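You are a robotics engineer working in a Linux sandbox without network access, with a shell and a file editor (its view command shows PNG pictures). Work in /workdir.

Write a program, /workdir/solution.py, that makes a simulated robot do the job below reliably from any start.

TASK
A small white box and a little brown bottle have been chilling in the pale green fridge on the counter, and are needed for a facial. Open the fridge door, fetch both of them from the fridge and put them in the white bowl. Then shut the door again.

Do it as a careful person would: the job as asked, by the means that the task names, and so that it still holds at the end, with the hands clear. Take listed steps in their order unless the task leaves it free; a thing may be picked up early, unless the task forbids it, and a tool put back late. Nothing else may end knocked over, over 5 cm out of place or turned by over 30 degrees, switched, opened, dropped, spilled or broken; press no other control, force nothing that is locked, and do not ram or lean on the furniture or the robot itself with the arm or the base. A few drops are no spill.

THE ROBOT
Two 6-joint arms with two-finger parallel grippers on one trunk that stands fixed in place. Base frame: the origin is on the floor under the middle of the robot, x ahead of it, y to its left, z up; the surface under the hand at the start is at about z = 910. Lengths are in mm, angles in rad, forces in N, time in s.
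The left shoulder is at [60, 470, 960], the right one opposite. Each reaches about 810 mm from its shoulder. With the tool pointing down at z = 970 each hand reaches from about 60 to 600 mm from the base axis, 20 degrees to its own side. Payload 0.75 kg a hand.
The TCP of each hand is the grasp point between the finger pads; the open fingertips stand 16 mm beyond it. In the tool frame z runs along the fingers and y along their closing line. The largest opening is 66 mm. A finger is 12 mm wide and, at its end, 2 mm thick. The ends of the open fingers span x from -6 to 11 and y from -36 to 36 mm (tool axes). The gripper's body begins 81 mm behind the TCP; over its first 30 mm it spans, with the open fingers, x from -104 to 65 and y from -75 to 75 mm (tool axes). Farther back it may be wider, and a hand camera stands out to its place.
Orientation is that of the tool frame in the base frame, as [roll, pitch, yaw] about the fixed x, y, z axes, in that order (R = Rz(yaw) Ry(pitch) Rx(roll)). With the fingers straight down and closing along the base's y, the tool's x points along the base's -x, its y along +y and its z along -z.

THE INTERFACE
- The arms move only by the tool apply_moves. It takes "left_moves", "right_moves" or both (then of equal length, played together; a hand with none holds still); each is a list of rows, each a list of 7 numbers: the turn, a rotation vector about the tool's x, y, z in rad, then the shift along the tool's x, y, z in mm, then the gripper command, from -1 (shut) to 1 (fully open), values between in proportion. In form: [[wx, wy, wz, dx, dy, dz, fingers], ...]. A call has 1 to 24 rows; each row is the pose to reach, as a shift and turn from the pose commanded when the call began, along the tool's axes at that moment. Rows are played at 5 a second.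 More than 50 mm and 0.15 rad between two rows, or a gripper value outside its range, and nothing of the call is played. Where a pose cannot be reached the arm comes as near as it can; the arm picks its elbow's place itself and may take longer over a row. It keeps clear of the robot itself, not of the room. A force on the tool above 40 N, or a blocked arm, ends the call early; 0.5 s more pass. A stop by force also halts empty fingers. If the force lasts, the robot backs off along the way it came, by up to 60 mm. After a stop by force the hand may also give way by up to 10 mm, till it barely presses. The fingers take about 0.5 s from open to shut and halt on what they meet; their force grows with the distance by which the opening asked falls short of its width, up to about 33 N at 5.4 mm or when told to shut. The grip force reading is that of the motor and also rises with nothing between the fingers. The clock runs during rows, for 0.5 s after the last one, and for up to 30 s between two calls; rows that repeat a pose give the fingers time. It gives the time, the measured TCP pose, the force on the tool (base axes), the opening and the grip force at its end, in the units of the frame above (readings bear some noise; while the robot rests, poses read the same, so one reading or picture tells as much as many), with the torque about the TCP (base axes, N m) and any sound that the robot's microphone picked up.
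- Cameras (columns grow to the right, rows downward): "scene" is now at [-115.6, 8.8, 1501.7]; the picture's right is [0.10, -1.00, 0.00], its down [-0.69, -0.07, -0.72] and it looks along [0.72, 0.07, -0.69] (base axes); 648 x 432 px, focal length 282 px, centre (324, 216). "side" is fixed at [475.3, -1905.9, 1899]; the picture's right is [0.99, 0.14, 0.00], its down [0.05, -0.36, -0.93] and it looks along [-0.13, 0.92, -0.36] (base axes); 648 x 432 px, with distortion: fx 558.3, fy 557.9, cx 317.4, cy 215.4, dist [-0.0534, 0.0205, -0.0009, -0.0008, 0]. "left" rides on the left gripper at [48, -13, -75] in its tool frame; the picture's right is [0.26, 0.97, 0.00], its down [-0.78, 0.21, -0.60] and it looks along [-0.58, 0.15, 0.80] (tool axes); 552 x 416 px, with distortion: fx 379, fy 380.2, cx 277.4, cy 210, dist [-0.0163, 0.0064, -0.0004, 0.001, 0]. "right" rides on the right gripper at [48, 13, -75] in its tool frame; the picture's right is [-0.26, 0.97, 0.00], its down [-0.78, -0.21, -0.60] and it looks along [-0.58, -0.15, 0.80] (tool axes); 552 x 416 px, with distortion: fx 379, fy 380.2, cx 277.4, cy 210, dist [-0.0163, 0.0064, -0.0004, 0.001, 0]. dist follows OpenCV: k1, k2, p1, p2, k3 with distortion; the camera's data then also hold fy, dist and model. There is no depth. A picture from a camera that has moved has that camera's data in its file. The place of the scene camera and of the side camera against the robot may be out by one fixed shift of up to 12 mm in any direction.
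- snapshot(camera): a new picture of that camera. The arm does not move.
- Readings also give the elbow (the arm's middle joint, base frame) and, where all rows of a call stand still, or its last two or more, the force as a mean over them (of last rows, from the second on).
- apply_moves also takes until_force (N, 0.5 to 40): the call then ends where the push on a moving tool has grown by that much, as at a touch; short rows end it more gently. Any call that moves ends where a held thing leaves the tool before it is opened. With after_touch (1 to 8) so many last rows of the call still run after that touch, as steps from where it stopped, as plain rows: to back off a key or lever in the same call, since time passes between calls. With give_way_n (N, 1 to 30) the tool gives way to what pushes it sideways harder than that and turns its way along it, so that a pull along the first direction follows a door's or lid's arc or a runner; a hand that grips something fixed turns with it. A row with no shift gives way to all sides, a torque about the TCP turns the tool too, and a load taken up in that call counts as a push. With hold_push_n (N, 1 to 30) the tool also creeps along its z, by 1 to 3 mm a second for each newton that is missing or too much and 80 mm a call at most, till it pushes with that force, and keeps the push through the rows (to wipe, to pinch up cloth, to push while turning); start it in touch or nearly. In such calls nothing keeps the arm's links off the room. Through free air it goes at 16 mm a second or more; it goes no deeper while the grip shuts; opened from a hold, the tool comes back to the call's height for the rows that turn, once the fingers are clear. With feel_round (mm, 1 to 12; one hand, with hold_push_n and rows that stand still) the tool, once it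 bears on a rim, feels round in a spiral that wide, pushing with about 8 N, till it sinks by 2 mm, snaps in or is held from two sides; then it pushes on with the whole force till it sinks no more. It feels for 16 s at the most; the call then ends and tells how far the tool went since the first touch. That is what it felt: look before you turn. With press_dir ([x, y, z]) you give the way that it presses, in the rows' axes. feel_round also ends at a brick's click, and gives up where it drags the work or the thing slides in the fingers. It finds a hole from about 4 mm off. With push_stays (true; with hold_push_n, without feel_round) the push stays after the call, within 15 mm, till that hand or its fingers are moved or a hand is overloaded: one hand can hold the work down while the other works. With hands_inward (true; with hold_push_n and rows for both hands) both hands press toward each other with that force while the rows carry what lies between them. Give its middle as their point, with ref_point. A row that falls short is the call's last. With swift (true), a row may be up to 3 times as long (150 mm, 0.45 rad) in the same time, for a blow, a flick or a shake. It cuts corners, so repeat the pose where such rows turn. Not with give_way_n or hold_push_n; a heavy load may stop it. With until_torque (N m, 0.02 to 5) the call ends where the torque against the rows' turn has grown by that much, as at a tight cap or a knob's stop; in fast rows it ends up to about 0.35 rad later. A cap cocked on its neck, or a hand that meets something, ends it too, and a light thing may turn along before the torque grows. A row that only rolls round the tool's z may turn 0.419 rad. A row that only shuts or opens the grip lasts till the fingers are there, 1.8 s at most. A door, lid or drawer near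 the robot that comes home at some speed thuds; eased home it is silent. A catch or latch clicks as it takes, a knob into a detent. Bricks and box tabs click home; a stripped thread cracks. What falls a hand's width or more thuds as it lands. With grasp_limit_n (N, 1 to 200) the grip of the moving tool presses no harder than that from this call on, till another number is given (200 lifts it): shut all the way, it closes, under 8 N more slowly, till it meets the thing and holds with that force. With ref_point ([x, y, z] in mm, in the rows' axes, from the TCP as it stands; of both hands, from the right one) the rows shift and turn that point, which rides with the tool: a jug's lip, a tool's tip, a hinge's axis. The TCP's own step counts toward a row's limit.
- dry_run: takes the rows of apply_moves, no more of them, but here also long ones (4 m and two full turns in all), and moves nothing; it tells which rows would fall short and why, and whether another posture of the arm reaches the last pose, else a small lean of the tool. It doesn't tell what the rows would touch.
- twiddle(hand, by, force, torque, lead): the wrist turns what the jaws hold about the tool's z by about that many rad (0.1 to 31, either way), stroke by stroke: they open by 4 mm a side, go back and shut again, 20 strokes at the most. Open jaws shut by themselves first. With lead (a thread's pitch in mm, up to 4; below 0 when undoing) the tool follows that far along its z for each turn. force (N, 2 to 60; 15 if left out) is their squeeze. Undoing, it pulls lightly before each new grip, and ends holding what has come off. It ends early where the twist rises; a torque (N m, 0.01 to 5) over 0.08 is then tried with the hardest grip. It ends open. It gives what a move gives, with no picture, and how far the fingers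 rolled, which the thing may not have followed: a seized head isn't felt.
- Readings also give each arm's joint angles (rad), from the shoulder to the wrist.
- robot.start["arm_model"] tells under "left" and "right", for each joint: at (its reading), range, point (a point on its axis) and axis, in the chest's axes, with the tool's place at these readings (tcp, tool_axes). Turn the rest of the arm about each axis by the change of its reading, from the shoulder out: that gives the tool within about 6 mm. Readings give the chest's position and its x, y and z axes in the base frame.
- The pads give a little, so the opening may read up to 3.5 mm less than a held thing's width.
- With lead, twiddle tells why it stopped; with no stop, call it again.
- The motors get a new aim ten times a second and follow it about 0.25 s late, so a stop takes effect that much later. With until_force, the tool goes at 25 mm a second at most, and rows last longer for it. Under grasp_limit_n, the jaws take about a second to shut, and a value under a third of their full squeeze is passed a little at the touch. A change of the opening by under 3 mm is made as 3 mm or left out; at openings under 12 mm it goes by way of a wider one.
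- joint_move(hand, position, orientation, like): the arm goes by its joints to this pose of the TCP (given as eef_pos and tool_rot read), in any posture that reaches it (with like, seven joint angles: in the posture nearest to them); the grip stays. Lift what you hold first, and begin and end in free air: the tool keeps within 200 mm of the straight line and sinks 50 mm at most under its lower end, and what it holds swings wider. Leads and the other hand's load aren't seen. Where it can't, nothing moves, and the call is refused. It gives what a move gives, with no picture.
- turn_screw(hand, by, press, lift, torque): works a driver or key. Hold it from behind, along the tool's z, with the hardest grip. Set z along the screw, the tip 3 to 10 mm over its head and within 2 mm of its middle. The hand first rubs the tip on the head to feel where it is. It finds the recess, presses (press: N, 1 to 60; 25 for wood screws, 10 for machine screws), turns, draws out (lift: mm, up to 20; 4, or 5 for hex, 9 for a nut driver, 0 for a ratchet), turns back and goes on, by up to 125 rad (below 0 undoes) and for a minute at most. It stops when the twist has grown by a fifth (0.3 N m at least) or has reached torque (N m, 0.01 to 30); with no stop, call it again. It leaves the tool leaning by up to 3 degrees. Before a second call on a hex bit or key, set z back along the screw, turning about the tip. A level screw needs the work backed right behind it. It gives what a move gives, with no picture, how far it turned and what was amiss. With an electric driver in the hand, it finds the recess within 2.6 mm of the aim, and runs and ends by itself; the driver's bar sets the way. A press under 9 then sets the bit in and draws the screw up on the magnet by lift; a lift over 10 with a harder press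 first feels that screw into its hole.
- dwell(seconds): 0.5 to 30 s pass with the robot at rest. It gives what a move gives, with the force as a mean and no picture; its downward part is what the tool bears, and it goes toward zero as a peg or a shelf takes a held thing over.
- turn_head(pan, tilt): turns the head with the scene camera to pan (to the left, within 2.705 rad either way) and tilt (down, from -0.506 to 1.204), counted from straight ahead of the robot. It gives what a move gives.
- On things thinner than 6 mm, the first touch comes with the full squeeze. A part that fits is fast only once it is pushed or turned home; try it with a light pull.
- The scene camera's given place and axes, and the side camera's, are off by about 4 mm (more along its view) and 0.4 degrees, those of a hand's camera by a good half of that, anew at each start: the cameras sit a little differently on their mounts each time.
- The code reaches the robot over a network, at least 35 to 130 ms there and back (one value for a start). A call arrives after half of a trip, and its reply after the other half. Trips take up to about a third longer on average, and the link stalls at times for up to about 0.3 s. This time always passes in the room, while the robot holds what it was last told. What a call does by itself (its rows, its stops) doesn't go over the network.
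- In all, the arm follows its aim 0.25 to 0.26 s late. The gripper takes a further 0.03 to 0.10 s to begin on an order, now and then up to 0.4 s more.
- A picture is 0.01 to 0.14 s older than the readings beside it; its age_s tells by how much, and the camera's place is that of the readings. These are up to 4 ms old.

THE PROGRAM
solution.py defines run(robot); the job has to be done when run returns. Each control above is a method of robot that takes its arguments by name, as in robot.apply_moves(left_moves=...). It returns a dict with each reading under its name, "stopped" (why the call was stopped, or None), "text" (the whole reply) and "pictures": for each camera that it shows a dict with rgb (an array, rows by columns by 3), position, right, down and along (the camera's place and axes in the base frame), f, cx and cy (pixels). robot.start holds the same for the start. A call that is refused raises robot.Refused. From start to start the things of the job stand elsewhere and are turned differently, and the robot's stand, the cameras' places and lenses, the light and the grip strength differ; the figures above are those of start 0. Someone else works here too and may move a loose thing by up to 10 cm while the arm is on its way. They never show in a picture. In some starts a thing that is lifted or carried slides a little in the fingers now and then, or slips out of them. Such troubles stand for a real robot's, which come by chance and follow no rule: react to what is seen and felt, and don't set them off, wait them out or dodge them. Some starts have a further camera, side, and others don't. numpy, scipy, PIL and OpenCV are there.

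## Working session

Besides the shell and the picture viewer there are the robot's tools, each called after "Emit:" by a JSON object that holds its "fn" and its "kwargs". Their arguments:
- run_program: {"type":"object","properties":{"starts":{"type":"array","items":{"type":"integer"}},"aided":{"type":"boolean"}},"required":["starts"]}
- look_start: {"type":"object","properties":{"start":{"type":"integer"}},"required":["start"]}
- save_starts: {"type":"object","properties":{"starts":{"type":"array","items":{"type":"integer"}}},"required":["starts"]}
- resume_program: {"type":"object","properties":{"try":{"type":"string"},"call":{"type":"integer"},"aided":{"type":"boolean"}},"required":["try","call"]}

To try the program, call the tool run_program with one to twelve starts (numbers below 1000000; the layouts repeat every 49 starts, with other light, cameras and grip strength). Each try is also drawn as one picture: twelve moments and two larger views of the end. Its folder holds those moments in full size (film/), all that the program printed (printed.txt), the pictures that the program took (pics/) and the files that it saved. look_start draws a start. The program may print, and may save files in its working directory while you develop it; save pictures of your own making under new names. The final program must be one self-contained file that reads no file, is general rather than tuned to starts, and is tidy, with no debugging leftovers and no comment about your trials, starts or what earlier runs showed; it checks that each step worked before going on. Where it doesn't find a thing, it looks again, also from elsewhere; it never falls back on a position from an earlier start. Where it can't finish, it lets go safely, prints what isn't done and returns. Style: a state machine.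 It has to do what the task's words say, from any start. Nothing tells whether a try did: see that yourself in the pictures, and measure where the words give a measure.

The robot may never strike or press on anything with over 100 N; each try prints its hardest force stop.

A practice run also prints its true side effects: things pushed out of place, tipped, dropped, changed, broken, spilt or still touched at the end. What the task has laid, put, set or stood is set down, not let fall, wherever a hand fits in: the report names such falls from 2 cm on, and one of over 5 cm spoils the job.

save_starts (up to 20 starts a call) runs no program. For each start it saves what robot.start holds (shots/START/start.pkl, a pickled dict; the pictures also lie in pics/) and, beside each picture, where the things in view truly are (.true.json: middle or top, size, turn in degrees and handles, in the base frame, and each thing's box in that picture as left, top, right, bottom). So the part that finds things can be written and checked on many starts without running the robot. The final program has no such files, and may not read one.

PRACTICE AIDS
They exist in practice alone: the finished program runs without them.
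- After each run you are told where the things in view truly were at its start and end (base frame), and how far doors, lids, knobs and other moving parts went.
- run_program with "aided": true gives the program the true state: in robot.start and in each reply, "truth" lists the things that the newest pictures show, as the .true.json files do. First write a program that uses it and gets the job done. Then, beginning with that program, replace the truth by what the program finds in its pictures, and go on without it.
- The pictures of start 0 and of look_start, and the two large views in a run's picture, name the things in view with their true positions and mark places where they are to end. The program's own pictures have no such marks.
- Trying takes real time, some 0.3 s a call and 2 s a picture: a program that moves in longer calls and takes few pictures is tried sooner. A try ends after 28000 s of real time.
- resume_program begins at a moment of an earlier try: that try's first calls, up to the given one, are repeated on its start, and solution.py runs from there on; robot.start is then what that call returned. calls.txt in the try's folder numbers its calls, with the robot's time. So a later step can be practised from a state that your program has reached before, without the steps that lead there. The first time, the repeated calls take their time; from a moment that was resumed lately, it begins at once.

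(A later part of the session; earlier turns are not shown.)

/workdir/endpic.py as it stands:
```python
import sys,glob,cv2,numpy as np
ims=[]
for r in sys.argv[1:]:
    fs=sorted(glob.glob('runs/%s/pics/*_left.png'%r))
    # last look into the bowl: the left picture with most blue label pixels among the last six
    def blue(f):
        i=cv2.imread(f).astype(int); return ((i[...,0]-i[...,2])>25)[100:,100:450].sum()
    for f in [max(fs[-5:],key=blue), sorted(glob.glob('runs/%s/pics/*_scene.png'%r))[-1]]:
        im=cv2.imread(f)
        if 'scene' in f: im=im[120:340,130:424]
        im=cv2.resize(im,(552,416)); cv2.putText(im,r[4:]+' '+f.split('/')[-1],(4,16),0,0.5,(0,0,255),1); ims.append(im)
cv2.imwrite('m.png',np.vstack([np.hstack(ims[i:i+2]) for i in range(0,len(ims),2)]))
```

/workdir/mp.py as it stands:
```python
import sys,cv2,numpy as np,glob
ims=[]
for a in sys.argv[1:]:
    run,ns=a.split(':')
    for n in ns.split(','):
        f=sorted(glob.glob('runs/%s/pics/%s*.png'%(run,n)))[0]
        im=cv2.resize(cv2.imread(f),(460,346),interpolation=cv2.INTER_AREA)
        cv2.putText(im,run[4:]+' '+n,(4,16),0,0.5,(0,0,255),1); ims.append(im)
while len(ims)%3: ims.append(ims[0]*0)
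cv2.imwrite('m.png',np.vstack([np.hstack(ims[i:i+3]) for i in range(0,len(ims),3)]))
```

View /workdir/m.png

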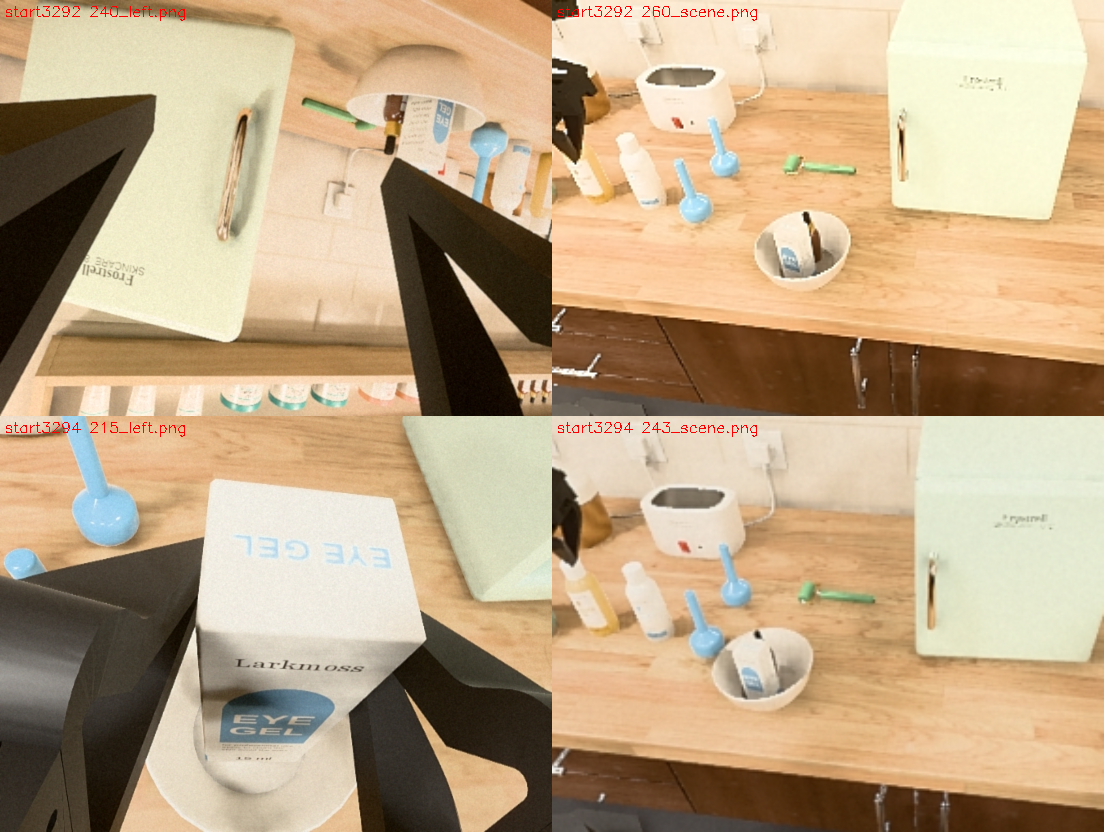

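Emit:
{"fn": "run_program", "kwargs": {"starts": [3295,3296,3297,3298,3299,3300,3301,3302,3303,3304,3305,3306]}}

```text
start 3295: the program ran to its end; ended at 175 s after 146 calls; force stops 0; side effects: eye gel box was dropped, not set down; eye gel box was let fall 6 cm into its place; picture: runs/083_start3295/film.png
truly, at the start (base frame, mm): skincare fridge door middle [463.0, -49.0, 1070.0], turned to 0.0 degrees (shut 0.0, open 115.0); manicure soak bowl middle [350.0, 212.0, 938.0], turned -34.0 degrees; coconut oil bottle middle [430.0, 510.0, 979.0], turned -90.0 degrees; cooling globe middle [400.0, 410.0, 972.0], turned 90.0 degrees; almond oil bottle middle [430.0, 610.0, 979.0], turned -90.0 degrees; cooling globe middle [520.0, 410.0, 972.0], turned 90.0 degrees; teal wax pot middle [400.0, 730.0, 954.0], turned 90.0 degrees; jade roller stone middle [550.0, 295.0, 921.0], turned to 1.6 degrees (shut 0.0, open 360.0); massage oil warmer power switch middle [626.0, 555.0, 945.0], turned to -10.0 degrees (shut -10.0, open 10.0); skincare fridge middle [620.0, -50.0, 1065.0], turned -90.0 degrees; jade roller middle [550.0, 233.0, 918.0], turned -180.0 degrees; massage oil warmer middle [680.0, 550.0, 965.0], turned -90.0 degrees
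truly, at the end (base frame, mm): skincare fridge door middle [461.0, -48.0, 1070.0], turned to 0.0 degrees (shut 0.0, open 115.0); lavender oil bottle middle [375.0, 206.0, 960.0], turned 88.0 degrees; manicure soak bowl middle [350.0, 212.0, 938.0], turned -34.0 degrees; eye gel box middle [334.0, 215.0, 966.0], turned 81.0 degrees; coconut oil bottle middle [430.0, 510.0, 979.0], turned -90.0 degrees; cooling globe middle [400.0, 410.0, 972.0], turned 90.0 degrees; almond oil bottle middle [430.0, 610.0, 979.0], turned -90.0 degrees; cooling globe middle [520.0, 410.0, 972.0], turned 90.0 degrees; teal wax pot middle [400.0, 730.0, 954.0], turned 90.0 degrees; jade roller stone middle [550.0, 295.0, 921.0], turned to 1.6 degrees (shut 0.0, open 360.0); skincare fridge power switch middle [528.0, -188.0, 960.0], turned to -10.0 degrees (shut -10.0, open 10.0)
truly, parts that move: skincare fridge door turns from 0 (shut) to 115 (open) degrees: 0 at the start, 0 to 95.7 on the way, 0 at the end; jade roller stone turns from 0 (shut) to 360 (open) degrees: 1.6 at the start, 1.6 to 1.6 on the way, 1.6 at the end; massage oil warmer power switch turns from -10 (shut) to 10 (open) degrees: -10 at the start, -10 to -10 on the way, -10 at the end; skincare fridge power switch turns from -10 (shut) to 10 (open) degrees: -10 at the start, -10 to -10 on the way, -10 at the end
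place: the box slipped out of the fingers
Both are in the bowl and the door is shut.

start 3296: the program ran to its end; ended at 176 s after 143 calls; force stops 0; side effects: none; picture: runs/083_start3296/film.png
truly, at the start (base frame, mm): skincare fridge door middle [463.0, -49.0, 1070.0], turned to 0.0 degrees (shut 0.0, open 115.0); manicure soak bowl middle [349.0, 223.0, 938.0], turned 117.0 degrees; coconut oil bottle middle [430.0, 510.0, 979.0], turned -90.0 degrees; cooling globe middle [400.0, 410.0, 972.0], turned 90.0 degrees; almond oil bottle middle [430.0, 610.0, 979.0], turned -90.0 degrees; cooling globe middle [520.0, 410.0, 972.0], turned 90.0 degrees; teal wax pot middle [400.0, 730.0, 954.0], turned 90.0 degrees; jade roller stone middle [550.0, 295.0, 921.0], turned to 1.6 degrees (shut 0.0, open 360.0); massage oil warmer power switch middle [626.0, 555.0, 945.0], turned to -10.0 degrees (shut -10.0, open 10.0); jade roller middle [550.0, 233.0, 918.0], turned 180.0 degrees; massage oil warmer middle [680.0, 550.0, 965.0], turned -90.0 degrees
truly, at the end (base frame, mm): skincare fridge door middle [462.0, -49.0, 1070.0], turned to 0.0 degrees (shut 0.0, open 115.0); lavender oil bottle middle [370.0, 225.0, 960.0], turned 95.0 degrees; manicure soak bowl middle [349.0, 223.0, 938.0], turned 117.0 degrees; eye gel box middle [329.0, 220.0, 966.0], turned 75.0 degrees; coconut oil bottle middle [430.0, 510.0, 979.0], turned -90.0 degrees; cooling globe middle [400.0, 410.0, 972.0], turned 90.0 degrees; almond oil bottle middle [430.0, 610.0, 979.0], turned -90.0 degrees; cooling globe middle [520.0, 410.0, 972.0], turned 90.0 degrees; teal wax pot middle [400.0, 730.0, 954.0], turned 90.0 degrees; jade roller stone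 middle [550.0, 295.0, 921.0], turned to 1.6 degrees (shut 0.0, open 360.0)
truly, parts that move: skincare fridge door turns from 0 (shut) to 115 (open) degrees: 0 at the start, 0 to 95.6 on the way, 0 at the end; jade roller stone turns from 0 (shut) to 360 (open) degrees: 1.6 at the start, 1.6 to 1.6 on the way, 1.6 at the end; massage oil warmer power switch turns from -10 (shut) to 10 (open) degrees: -10 at the start, -10 to -10 on the way, -10 at the end; skincare fridge power switch turns from -10 (shut) to 10 (open) degrees: -10 at the start, -10 to -10 on the way, -10 at the end
Both are in the bowl and the door is shut.

start 3297: the program ran to its end; ended at 190 s after 165 calls; force stops 0; side effects: none; picture: runs/083_start3297/film.png
truly, at the start (base frame, mm): skincare fridge door middle [513.0, -49.0, 1070.0], turned to 0.0 degrees (shut 0.0, open 115.0); manicure soak bowl middle [420.0, 167.0, 938.0], turned -175.0 degrees; coconut oil bottle middle [480.0, 510.0, 979.0], turned -90.0 degrees; cooling globe middle [450.0, 410.0, 972.0], turned 90.0 degrees; almond oil bottle middle [480.0, 610.0, 979.0], turned -90.0 degrees; skincare fridge power switch middle [580.0, -189.0, 960.0], turned to -10.0 degrees (shut -10.0, open 10.0); cooling globe middle [570.0, 410.0, 972.0], turned 90.0 degrees; teal wax pot middle [450.0, 730.0, 954.0], turned 90.0 degrees; skincare fridge middle [670.0, -50.0, 1065.0], turned -90.0 degrees; jade roller stone middle [600.0, 295.0, 921.0], turned to 1.6 degrees (shut 0.0, open 360.0)
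truly, at the end (base frame, mm): skincare fridge door middle [511.0, -46.0, 1070.0], turned to 0.0 degrees (shut 0.0, open 115.0); lavender oil bottle middle [437.0, 153.0, 960.0], turned 91.0 degrees; manicure soak bowl middle [420.0, 167.0, 938.0], turned -175.0 degrees; eye gel box middle [407.0, 167.0, 966.0], turned 84.0 degrees; cooling globe middle [450.0, 410.0, 972.0], turned 90.0 degrees; coconut oil bottle middle [480.0, 510.0, 979.0], turned -90.0 degrees; almond oil bottle middle [480.0, 610.0, 979.0], turned -90.0 degrees; cooling globe middle [570.0, 410.0, 972.0], turned 90.0 degrees; teal wax pot middle [450.0, 730.0, 954.0], turned 90.0 degrees
truly, parts that move: skincare fridge door turns from 0 (shut) to 115 (open) degrees: 0 at the start, 0 to 96.6 on the way, 0 at the end; skincare fridge power switch turns from -10 (shut) to 10 (open) degrees: -10 at the start, -10 to -10 on the way, -10 at the end; jade roller stone turns from 0 (shut) to 360 (open) degrees: 1.6 at the start, 1.6 to 1.6 on the way, 1.6 at the end
shut_door: the handle is not between the fingers
Both are in the bowl and the door is shut.

start 3298: the program ran to its end; ended at 193 s after 158 calls; force stops 0; side effects: none; picture: runs/083_start3298/film.png
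truly, at the start (base frame, mm): skincare fridge door middle [513.0, -49.0, 1070.0], turned to 0.0 degrees (shut 0.0, open 115.0); manicure soak bowl middle [378.0, 132.0, 938.0], turned 133.0 degrees; coconut oil bottle middle [480.0, 510.0, 979.0], turned -90.0 degrees; cooling globe middle [450.0, 410.0, 972.0], turned 90.0 degrees; almond oil bottle middle [480.0, 610.0, 979.0], turned -90.0 degrees; skincare fridge power switch middle [580.0, -189.0, 960.0], turned to -10.0 degrees (shut -10.0, open 10.0); cooling globe middle [570.0, 410.0, 972.0], turned 90.0 degrees; teal wax pot middle [450.0, 730.0, 954.0], turned 90.0 degrees; skincare fridge middle [670.0, -50.0, 1065.0], turned -90.0 degrees; jade roller stone middle [600.0, 295.0, 921.0], turned to 1.6 degrees (shut 0.0, open 360.0)
truly, at the end (base frame, mm): skincare fridge door middle [513.0, -52.0, 1070.0], turned to 0.0 degrees (shut 0.0, open 115.0); lavender oil bottle middle [461.0, 147.0, 960.0], turned 85.0 degrees; manicure soak bowl middle [441.0, 156.0, 938.0], turned 132.0 degrees; eye gel box middle [423.0, 149.0, 966.0], turned 103.0 degrees; cooling globe middle [450.0, 410.0, 972.0], turned 90.0 degrees; coconut oil bottle middle [480.0, 510.0, 979.0], turned -90.0 degrees; almond oil bottle middle [480.0, 610.0, 979.0], turned -90.0 degrees; cooling globe middle [570.0, 410.0, 972.0], turned 90.0 degrees; teal wax pot middle [450.0, 730.0, 954.0], turned 90.0 degrees
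truly, parts that move: skincare fridge door turns from 0 (shut) to 115 (open) degrees: 0 at the start, 0 to 96.9 on the way, 0 at the end; skincare fridge power switch turns from -10 (shut) to 10 (open) degrees: -10 at the start, -10 to -10 on the way, -10 at the end; jade roller stone turns from 0 (shut) to 360 (open) degrees: 1.6 at the start, 1.6 to 1.6 on the way, 1.6 at the end
Both are in the bowl and the door is shut.

start 3299: the program ran to its end; ended at 206 s after 164 calls; force stops 0; side effects: none; picture: runs/083_start3299/film.png
truly, at the start (base frame, mm): skincare fridge door middle [513.0, 1.0, 1070.0], turned to 0.0 degrees (shut 0.0, open 115.0); manicure soak bowl middle [454.0, 329.0, 938.0], turned -149.0 degrees; cooling globe middle [450.0, 460.0, 972.0], turned 90.0 degrees; jade roller middle [600.0, 283.0, 918.0], turned 180.0 degrees; jade roller stone middle [600.0, 345.0, 921.0], turned to 1.6 degrees (shut 0.0, open 360.0); cooling globe middle [570.0, 460.0, 972.0], turned 90.0 degrees
truly, at the end (base frame, mm): skincare fridge door middle [512.0, 3.0, 1070.0], turned to 0.0 degrees (shut 0.0, open 115.0); manicure soak bowl middle [454.0, 329.0, 938.0], turned -149.0 degrees; eye gel box middle [437.0, 326.0, 966.0], turned 99.0 degrees; cooling globe middle [450.0, 460.0, 972.0], turned 90.0 degrees; coconut oil bottle middle [480.0, 560.0, 979.0], turned -90.0 degrees; almond oil bottle middle [480.0, 660.0, 979.0], turned -90.0 degrees; cooling globe middle [570.0, 460.0, 972.0], turned 90.0 degrees; jade roller stone middle [600.0, 345.0, 921.0], turned to 1.6 degrees (shut 0.0, open 360.0)
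truly, parts that move: skincare fridge door turns from 0 (shut) to 115 (open) degrees: 0 at the start, 0 to 95.6 on the way, 0 at the end; jade roller stone turns from 0 (shut) to 360 (open) degrees: 1.6 at the start, 1.6 to 1.6 on the way, 1.6 at the end; skincare fridge power switch turns from -10 (shut) to 10 (open) degrees: -10 at the start, -10 to -10 on the way, -10 at the end
Both are in the bowl and the door is shut.

start 3300: the program ran to its end; ended at 247 s after 201 calls; force stops 0; side effects: none; picture: runs/083_start3300/film.png
truly, at the start (base frame, mm): skincare fridge door middle [563.0, 1.0, 1070.0], turned to 0.0 degrees (shut 0.0, open 115.0); manicure soak bowl middle [404.0, 213.0, 938.0], turned 94.0 degrees; skincare fridge power switch middle [630.0, -139.0, 960.0], turned to -10.0 degrees (shut -10.0, open 10.0)
truly, at the end (base frame, mm): skincare fridge door middle [561.0, 2.0, 1070.0], turned to 0.0 degrees (shut 0.0, open 115.0); lavender oil bottle middle [426.0, 211.0, 960.0], turned 93.0 degrees; manicure soak bowl middle [404.0, 213.0, 938.0], turned 94.0 degrees; eye gel box middle [385.0, 211.0, 966.0], turned -99.0 degrees; cooling globe middle [500.0, 460.0, 972.0], turned 90.0 degrees; coconut oil bottle middle [530.0, 560.0, 979.0], turned -90.0 degrees; almond oil bottle middle [530.0, 660.0, 979.0], turned -90.0 degrees; cooling globe middle [620.0, 460.0, 972.0], turned 90.0 degrees
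truly, parts that move: skincare fridge door turns from 0 (shut) to 115 (open) degrees: 0 at the start, 0 to 98.9 on the way, 0 at the end; skincare fridge power switch turns from -10 (shut) to 10 (open) degrees: -10 at the start, -10 to -10 on the way, -10 at the end; jade roller stone turns from 0 (shut) to 360 (open) degrees: 1.6 at the start, 1.6 to 1.6 on the way, 1.6 at the end; right warming counter cupboard door turns from 0 (shut) to 94 (open) degrees: 0 at the start, 0 to 0 on the way, 0 at the end
lift: the box slipped out of the fingers
Both are in the bowl and the door is shut.

start 3301: the program ran to its end; ended at 209 s after 164 calls; force stops 0; side effects: none; picture: runs/083_start3301/film.png
truly, at the start (base frame, mm): skincare fridge door middle [513.0, 1.0, 1070.0], turned to 0.0 degrees (shut 0.0, open 115.0); manicure soak bowl middle [384.0, 222.0, 938.0], turned 166.0 degrees; cooling globe middle [450.0, 460.0, 972.0], turned 90.0 degrees
truly, at the end (base frame, mm): skincare fridge door middle [511.0, 3.0, 1070.0], turned to 0.0 degrees (shut 0.0, open 115.0); lavender oil bottle middle [412.0, 222.0, 961.0], turned 99.0 degrees; manicure soak bowl middle [384.0, 222.0, 938.0], turned 167.0 degrees; eye gel box middle [366.0, 221.0, 966.0], turned 86.0 degrees; cooling globe middle [450.0, 460.0, 972.0], turned 90.0 degrees; coconut oil bottle middle [480.0, 560.0, 979.0], turned -90.0 degrees; almond oil bottle middle [480.0, 660.0, 979.0], turned -90.0 degrees; cooling globe middle [570.0, 460.0, 972.0], turned 90.0 degrees; jade roller stone middle [600.0, 345.0, 921.0], turned to 1.6 degrees (shut 0.0, open 360.0)
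truly, parts that move: skincare fridge door turns from 0 (shut) to 115 (open) degrees: 0 at the start, 0 to 96.2 on the way, 0 at the end; jade roller stone turns from 0 (shut) to 360 (open) degrees: 1.6 at the start, 1.6 to 1.6 on the way, 1.6 at the end
Both are in the bowl and the door is shut.

start 3302: the program ran to its end; ended at 194 s after 166 calls; force stops 0; side effects: none; picture: runs/083_start3302/film.png
truly, at the start (base frame, mm): skincare fridge door middle [463.0, 51.0, 1070.0], turned to 0.0 degrees (shut 0.0, open 115.0); manicure soak bowl middle [385.0, 372.0, 938.0], turned 128.0 degrees; jade roller middle [550.0, 333.0, 918.0], turned 180.0 degrees; cooling globe middle [400.0, 510.0, 972.0], turned 90.0 degrees; skincare fridge middle [620.0, 50.0, 1065.0], turned -90.0 degrees; jade roller stone middle [550.0, 395.0, 921.0], turned to 1.6 degrees (shut 0.0, open 360.0)
truly, at the end (base frame, mm): skincare fridge door middle [462.0, 54.0, 1070.0], turned to 0.0 degrees (shut 0.0, open 115.0); lavender oil bottle middle [409.0, 374.0, 960.0], turned 112.0 degrees; manicure soak bowl middle [385.0, 372.0, 938.0], turned 128.0 degrees; eye gel box middle [371.0, 366.0, 966.0], turned 99.0 degrees; cooling globe middle [400.0, 510.0, 972.0], turned 90.0 degrees; coconut oil bottle middle [430.0, 610.0, 979.0], turned -90.0 degrees; cooling globe middle [520.0, 510.0, 972.0], turned 90.0 degrees; almond oil bottle middle [430.0, 710.0, 979.0], turned -90.0 degrees; jade roller stone middle [550.0, 395.0, 921.0], turned to 1.6 degrees (shut 0.0, open 360.0); jade roller middle [550.0, 333.0, 918.0], turned 180.0 degrees
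truly, parts that move: skincare fridge door turns from 0 (shut) to 115 (open) degrees: 0 at the start, 0 to 95.8 on the way, 0 at the end; jade roller stone turns from 0 (shut) to 360 (open) degrees: 1.6 at the start, 1.6 to 1.6 on the way, 1.6 at the end; massage oil warmer power switch turns from -10 (shut) to 10 (open) degrees: -10 at the start, -10 to -10 on the way, -10 at the end; skincare fridge power switch turns from -10 (shut) to 10 (open) degrees: -10 at the start, -10 to -10 on the way, -10 at the end
Both are in the bowl and the door is shut.

start 3303: the program ran to its end; ended at 185 s after 163 calls; force stops 0; side effects: none; picture: runs/083_start3303/film.png
truly, at the start (base frame, mm): skincare fridge door middle [513.0, 1.0, 1070.0], turned to 0.0 degrees (shut 0.0, open 115.0); manicure soak bowl middle [365.0, 318.0, 938.0], turned -35.0 degrees; cooling globe middle [450.0, 460.0, 972.0], turned 90.0 degrees; jade roller middle [600.0, 283.0, 918.0], turned 180.0 degrees; jade roller stone middle [600.0, 345.0, 921.0], turned to 1.6 degrees (shut 0.0, open 360.0); cooling globe middle [570.0, 460.0, 972.0], turned 90.0 degrees
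truly, at the end (base frame, mm): skincare fridge door middle [512.0, 2.0, 1070.0], turned to 0.0 degrees (shut 0.0, open 115.0); lavender oil bottle middle [389.0, 311.0, 960.0], turned 88.0 degrees; manicure soak bowl middle [365.0, 318.0, 938.0], turned -35.0 degrees; eye gel box middle [352.0, 312.0, 966.0], turned 95.0 degrees; cooling globe middle [450.0, 460.0, 972.0], turned 90.0 degrees; coconut oil bottle middle [480.0, 560.0, 979.0], turned -90.0 degrees; almond oil bottle middle [480.0, 660.0, 979.0], turned -90.0 degrees; cooling globe middle [570.0, 460.0, 972.0], turned 90.0 degrees; jade roller stone middle [600.0, 345.0, 921.0], turned to 1.6 degrees (shut 0.0, open 360.0)
truly, parts that move: skincare fridge door turns from 0 (shut) to 115 (open) degrees: 0 at the start, 0 to 94 on the way, 0 at the end; jade roller stone turns from 0 (shut) to 360 (open) degrees: 1.6 at the start, 1.6 to 1.6 on the way, 1.6 at the end; skincare fridge power switch turns from -10 (shut) to 10 (open) degrees: -10 at the start, -10 to -10 on the way, -10 at the end; massage oil warmer power switch turns from -10 (shut) to 10 (open) degrees: -10 at the start, -10 to -10 on the way, -10 at the end
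Both are in the bowl and the door is shut.

start 3304: the program ran to its end; ended at 179 s after 153 calls; force stops 0; side effects: none; picture: runs/083_start3304/film.png
truly, at the start (base frame, mm): skincare fridge door middle [463.0, -49.0, 1070.0], turned to 0.0 degrees (shut 0.0, open 115.0); manicure soak bowl middle [428.0, 245.0, 938.0], turned 172.0 degrees; cooling globe middle [400.0, 410.0, 972.0], turned 90.0 degrees; jade roller middle [550.0, 233.0, 918.0], turned 180.0 degrees; jade roller stone middle [550.0, 295.0, 921.0], turned to 1.6 degrees (shut 0.0, open 360.0); skincare fridge middle [620.0, -50.0, 1065.0], turned -90.0 degrees
truly, at the end (base frame, mm): skincare fridge door middle [463.0, -49.0, 1070.0], turned to 0.0 degrees (shut 0.0, open 115.0); lavender oil bottle middle [472.0, 236.0, 957.0], turned 99.0 degrees; manicure soak bowl middle [428.0, 246.0, 938.0], turned 173.0 degrees; eye gel box middle [430.0, 260.0, 959.0], turned 79.0 degrees; coconut oil bottle middle [430.0, 510.0, 979.0], turned -90.0 degrees; cooling globe middle [400.0, 410.0, 972.0], turned 90.0 degrees; almond oil bottle middle [430.0, 610.0, 979.0], turned -90.0 degrees; cooling globe middle [520.0, 410.0, 972.0], turned 90.0 degrees; teal wax pot middle [400.0, 730.0, 954.0], turned 90.0 degrees; jade roller stone middle [550.0, 295.0, 921.0], turned to 1.6 degrees (shut 0.0, open 360.0); skincare fridge power switch middle [531.0, -189.0, 960.0], turned to -10.0 degrees (shut -10.0, open 10.0)
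truly, parts that move: skincare fridge door turns from 0 (shut) to 115 (open) degrees: 0 at the start, 0 to 99 on the way, 0 at the end; jade roller stone turns from 0 (shut) to 360 (open) degrees: 1.6 at the start, 1.6 to 1.6 on the way, 1.6 at the end; massage oil warmer power switch turns from -10 (shut) to 10 (open) degrees: -10 at the start, -10 to -10 on the way, -10 at the end; skincare fridge power switch turns from -10 (shut) to 10 (open) degrees: -10 at the start, -10 to -10 on the way, -10 at the end
Both are in the bowl and the door is shut.

start 3305: the program ran to its end; ended at 169 s after 138 calls; force stops 0; side effects: none; picture: runs/083_start3305/film.png
truly, at the start (base frame, mm): skincare fridge door middle [463.0, -49.0, 1070.0], turned to 0.0 degrees (shut 0.0, open 115.0); manicure soak bowl middle [308.0, 172.0, 938.0], turned -44.0 degrees; coconut oil bottle middle [430.0, 510.0, 979.0], turned -90.0 degrees; cooling globe middle [400.0, 410.0, 972.0], turned 90.0 degrees; almond oil bottle middle [430.0, 610.0, 979.0], turned -90.0 degrees; cooling globe middle [520.0, 410.0, 972.0], turned 90.0 degrees; teal wax pot middle [400.0, 730.0, 954.0], turned 90.0 degrees; skincare fridge middle [620.0, -50.0, 1065.0], turned -90.0 degrees; jade roller stone middle [550.0, 295.0, 921.0], turned to 1.6 degrees (shut 0.0, open 360.0); massage oil warmer power switch middle [626.0, 555.0, 945.0], turned to -10.0 degrees (shut -10.0, open 10.0); jade roller middle [550.0, 233.0, 918.0], turned 180.0 degrees; massage oil warmer middle [680.0, 550.0, 965.0], turned -90.0 degrees
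truly, at the end (base frame, mm): skincare fridge door middle [460.0, -47.0, 1070.0], turned to 0.0 degrees (shut 0.0, open 115.0); lavender oil bottle middle [327.0, 162.0, 960.0], turned 74.0 degrees; manicure soak bowl middle [308.0, 172.0, 938.0], turned -44.0 degrees; eye gel box middle [289.0, 176.0, 966.0], turned 70.0 degrees; coconut oil bottle middle [430.0, 510.0, 979.0], turned -90.0 degrees; cooling globe middle [400.0, 410.0, 972.0], turned 90.0 degrees; almond oil bottle middle [430.0, 610.0, 979.0], turned -90.0 degrees; cooling globe middle [520.0, 410.0, 972.0], turned 90.0 degrees; teal wax pot middle [400.0, 730.0, 954.0], turned 90.0 degrees; jade roller stone middle [550.0, 295.0, 921.0], turned to 1.6 degrees (shut 0.0, open 360.0)
truly, parts that move: skincare fridge door turns from 0 (shut) to 115 (open) degrees: 0 at the start, 0 to 96.5 on the way, 0 at the end; jade roller stone turns from 0 (shut) to 360 (open) degrees: 1.6 at the start, 1.6 to 1.6 on the way, 1.6 at the end; massage oil warmer power switch turns from -10 (shut) to 10 (open) degrees: -10 at the start, -10 to -10 on the way, -10 at the end; skincare fridge power switch turns from -10 (shut) to 10 (open) degrees: -10 at the start, -10 to -10 on the way, -10 at the end
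Both are in the bowl and the door is shut.

start 3306: the program ran to its end; ended at 195 s after 165 calls; force stops 0; side effects: none; picture: runs/083_start3306/film.png
truly, at the start (base frame, mm): skincare fridge door middle [563.0, 1.0, 1070.0], turned to 0.0 degrees (shut 0.0, open 115.0); manicure soak bowl middle [403.0, 257.0, 938.0], turned -69.0 degrees; cooling globe middle [500.0, 460.0, 972.0], turned 90.0 degrees; jade roller middle [650.0, 283.0, 918.0], turned 180.0 degrees
truly, at the end (base frame, mm): skincare fridge door middle [563.0, 0.0, 1070.0], turned to 0.0 degrees (shut 0.0, open 115.0); lavender oil bottle middle [424.0, 254.0, 960.0], turned 96.0 degrees; manicure soak bowl middle [403.0, 257.0, 938.0], turned -69.0 degrees; eye gel box middle [382.0, 253.0, 966.0], turned 98.0 degrees; cooling globe middle [500.0, 460.0, 972.0], turned 90.0 degrees; coconut oil bottle middle [530.0, 560.0, 979.0], turned -90.0 degrees; almond oil bottle middle [530.0, 660.0, 979.0], turned -90.0 degrees; cooling globe middle [620.0, 460.0, 972.0], turned 90.0 degrees
truly, parts that move: skincare fridge door turns from 0 (shut) to 115 (open) degrees: 0 at the start, 0 to 96 on the way, 0 at the end; jade roller stone turns from 0 (shut) to 360 (open) degrees: 1.6 at the start, 1.6 to 1.6 on the way, 1.6 at the end
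Both are in the bowl and the door is shut.
```

```bash
cd /workdir && python3 endpic.py 083_start3299 083_start3304 && cp m.png m1.png; ls runs/083_start3295/pics | grep png | tr '\n' ' '; echo; ls runs/083_start3304/pics | grep png | tr '\n' ' '; echo; sed -n 108,132p runs/083_start3295/calls.txt | tr '\n' ';'
```

```text
000_left.png 000_right.png 000_scene.png 004_scene.png 007_scene.png 008_left.png 014_left.png 018_left.png 020_left.png 025_scene.png 044_scene.png 051_scene.png 054_right.png 058_right.png 060_right.png 075_scene.png 080_left.png 083_left.png 085_left.png 095_scene.png 096_left.png 098_scene.png 099_left.png 107_scene.png 108_left.png 112_scene.png 115_left.png 118_left.png 120_left.png 132_scene.png 133_left.png 135_scene.png 136_left.png 142_scene.png 144_scene.png 145_left.png 149_scene.png 166_scene.png 
000_left.png 000_right.png 000_scene.png 004_scene.png 007_scene.png 008_left.png 014_left.png 018_left.png 020_left.png 025_scene.png 046_scene.png 053_scene.png 056_right.png 060_right.png 063_right.png 077_scene.png 082_left.png 084_left.png 086_left.png 096_scene.png 097_left.png 099_scene.png 100_left.png 108_scene.png 109_left.png 113_scene.png 116_left.png 121_left.png 123_left.png 134_scene.png 135_left.png 137_scene.png 138_left.png 140_scene.png 141_left.png 150_scene.png 151_left.png 155_scene.png 173_scene.png 
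108 121.5 s apply_moves;109 124.1 s apply_moves;110 125.2 s apply_moves;111 126.2 s apply_moves;112 128.0 s apply_moves;113 128.8 s apply_moves;114 131.1 s apply_moves;115 131.2 s snapshot;116 131.3 s snapshot;117 136.1 s apply_moves;118 136.1 s snapshot;119 136.3 s snapshot;120 140.9 s apply_moves;121 142.3 s apply_moves;122 144.2 s apply_moves;123 145.4 s apply_moves;124 145.5 s snapshot;125 147.2 s apply_moves;126 147.3 s snapshot;127 147.4 s snapshot;128 149.3 s apply_moves;129 150.9 s apply_moves;130 152.2 s apply_moves;131 152.3 s snapshot;132 154.7 s joint_move;
```

View /workdir/m1.png

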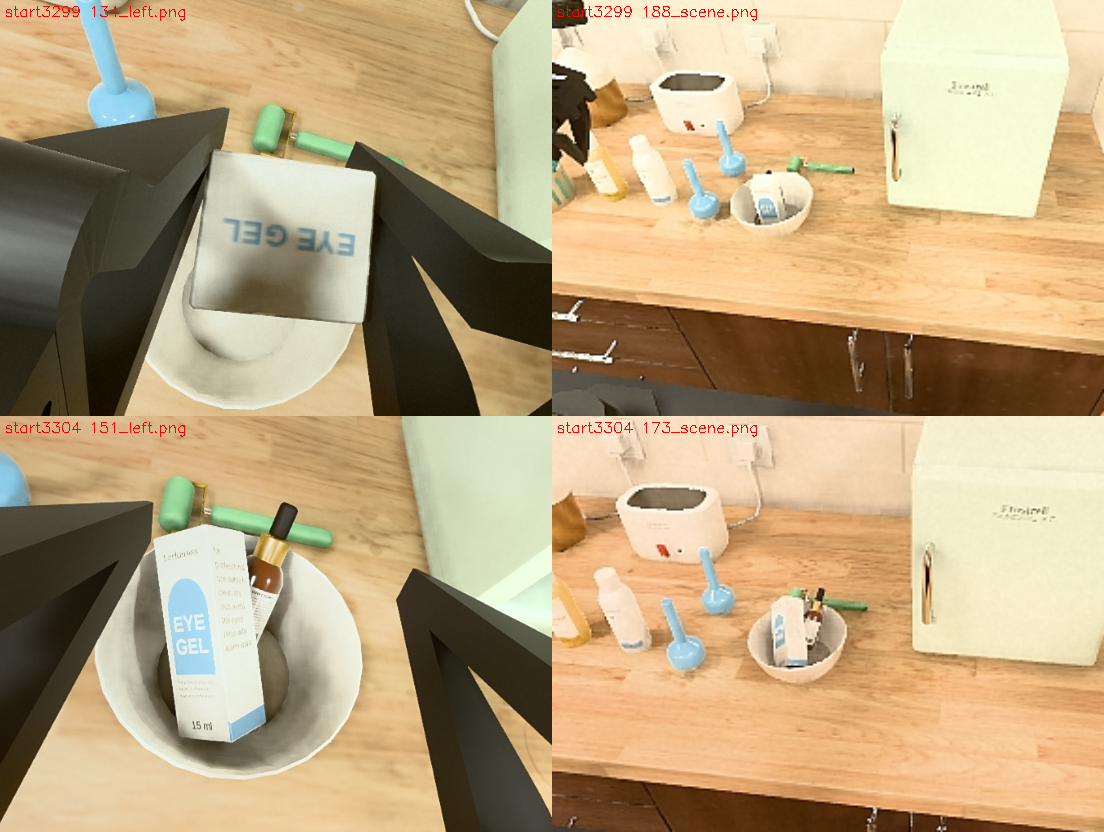

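```bash
cd /workdir && ls runs/083_start3299/pics | grep "left.png" | tail -8 | tr '\n' ' '; python3 mp.py 083_start3295:120,133,136,145 083_start3299:$(ls runs/083_start3299/pics | grep "left.png" | cut -c1-3 | tail -5 | head -2 | paste -sd,)
```

```text
117_left.png 120_left.png 131_left.png 134_left.png 144_left.png 163_left.png 168_left.png 172_left.png 
```

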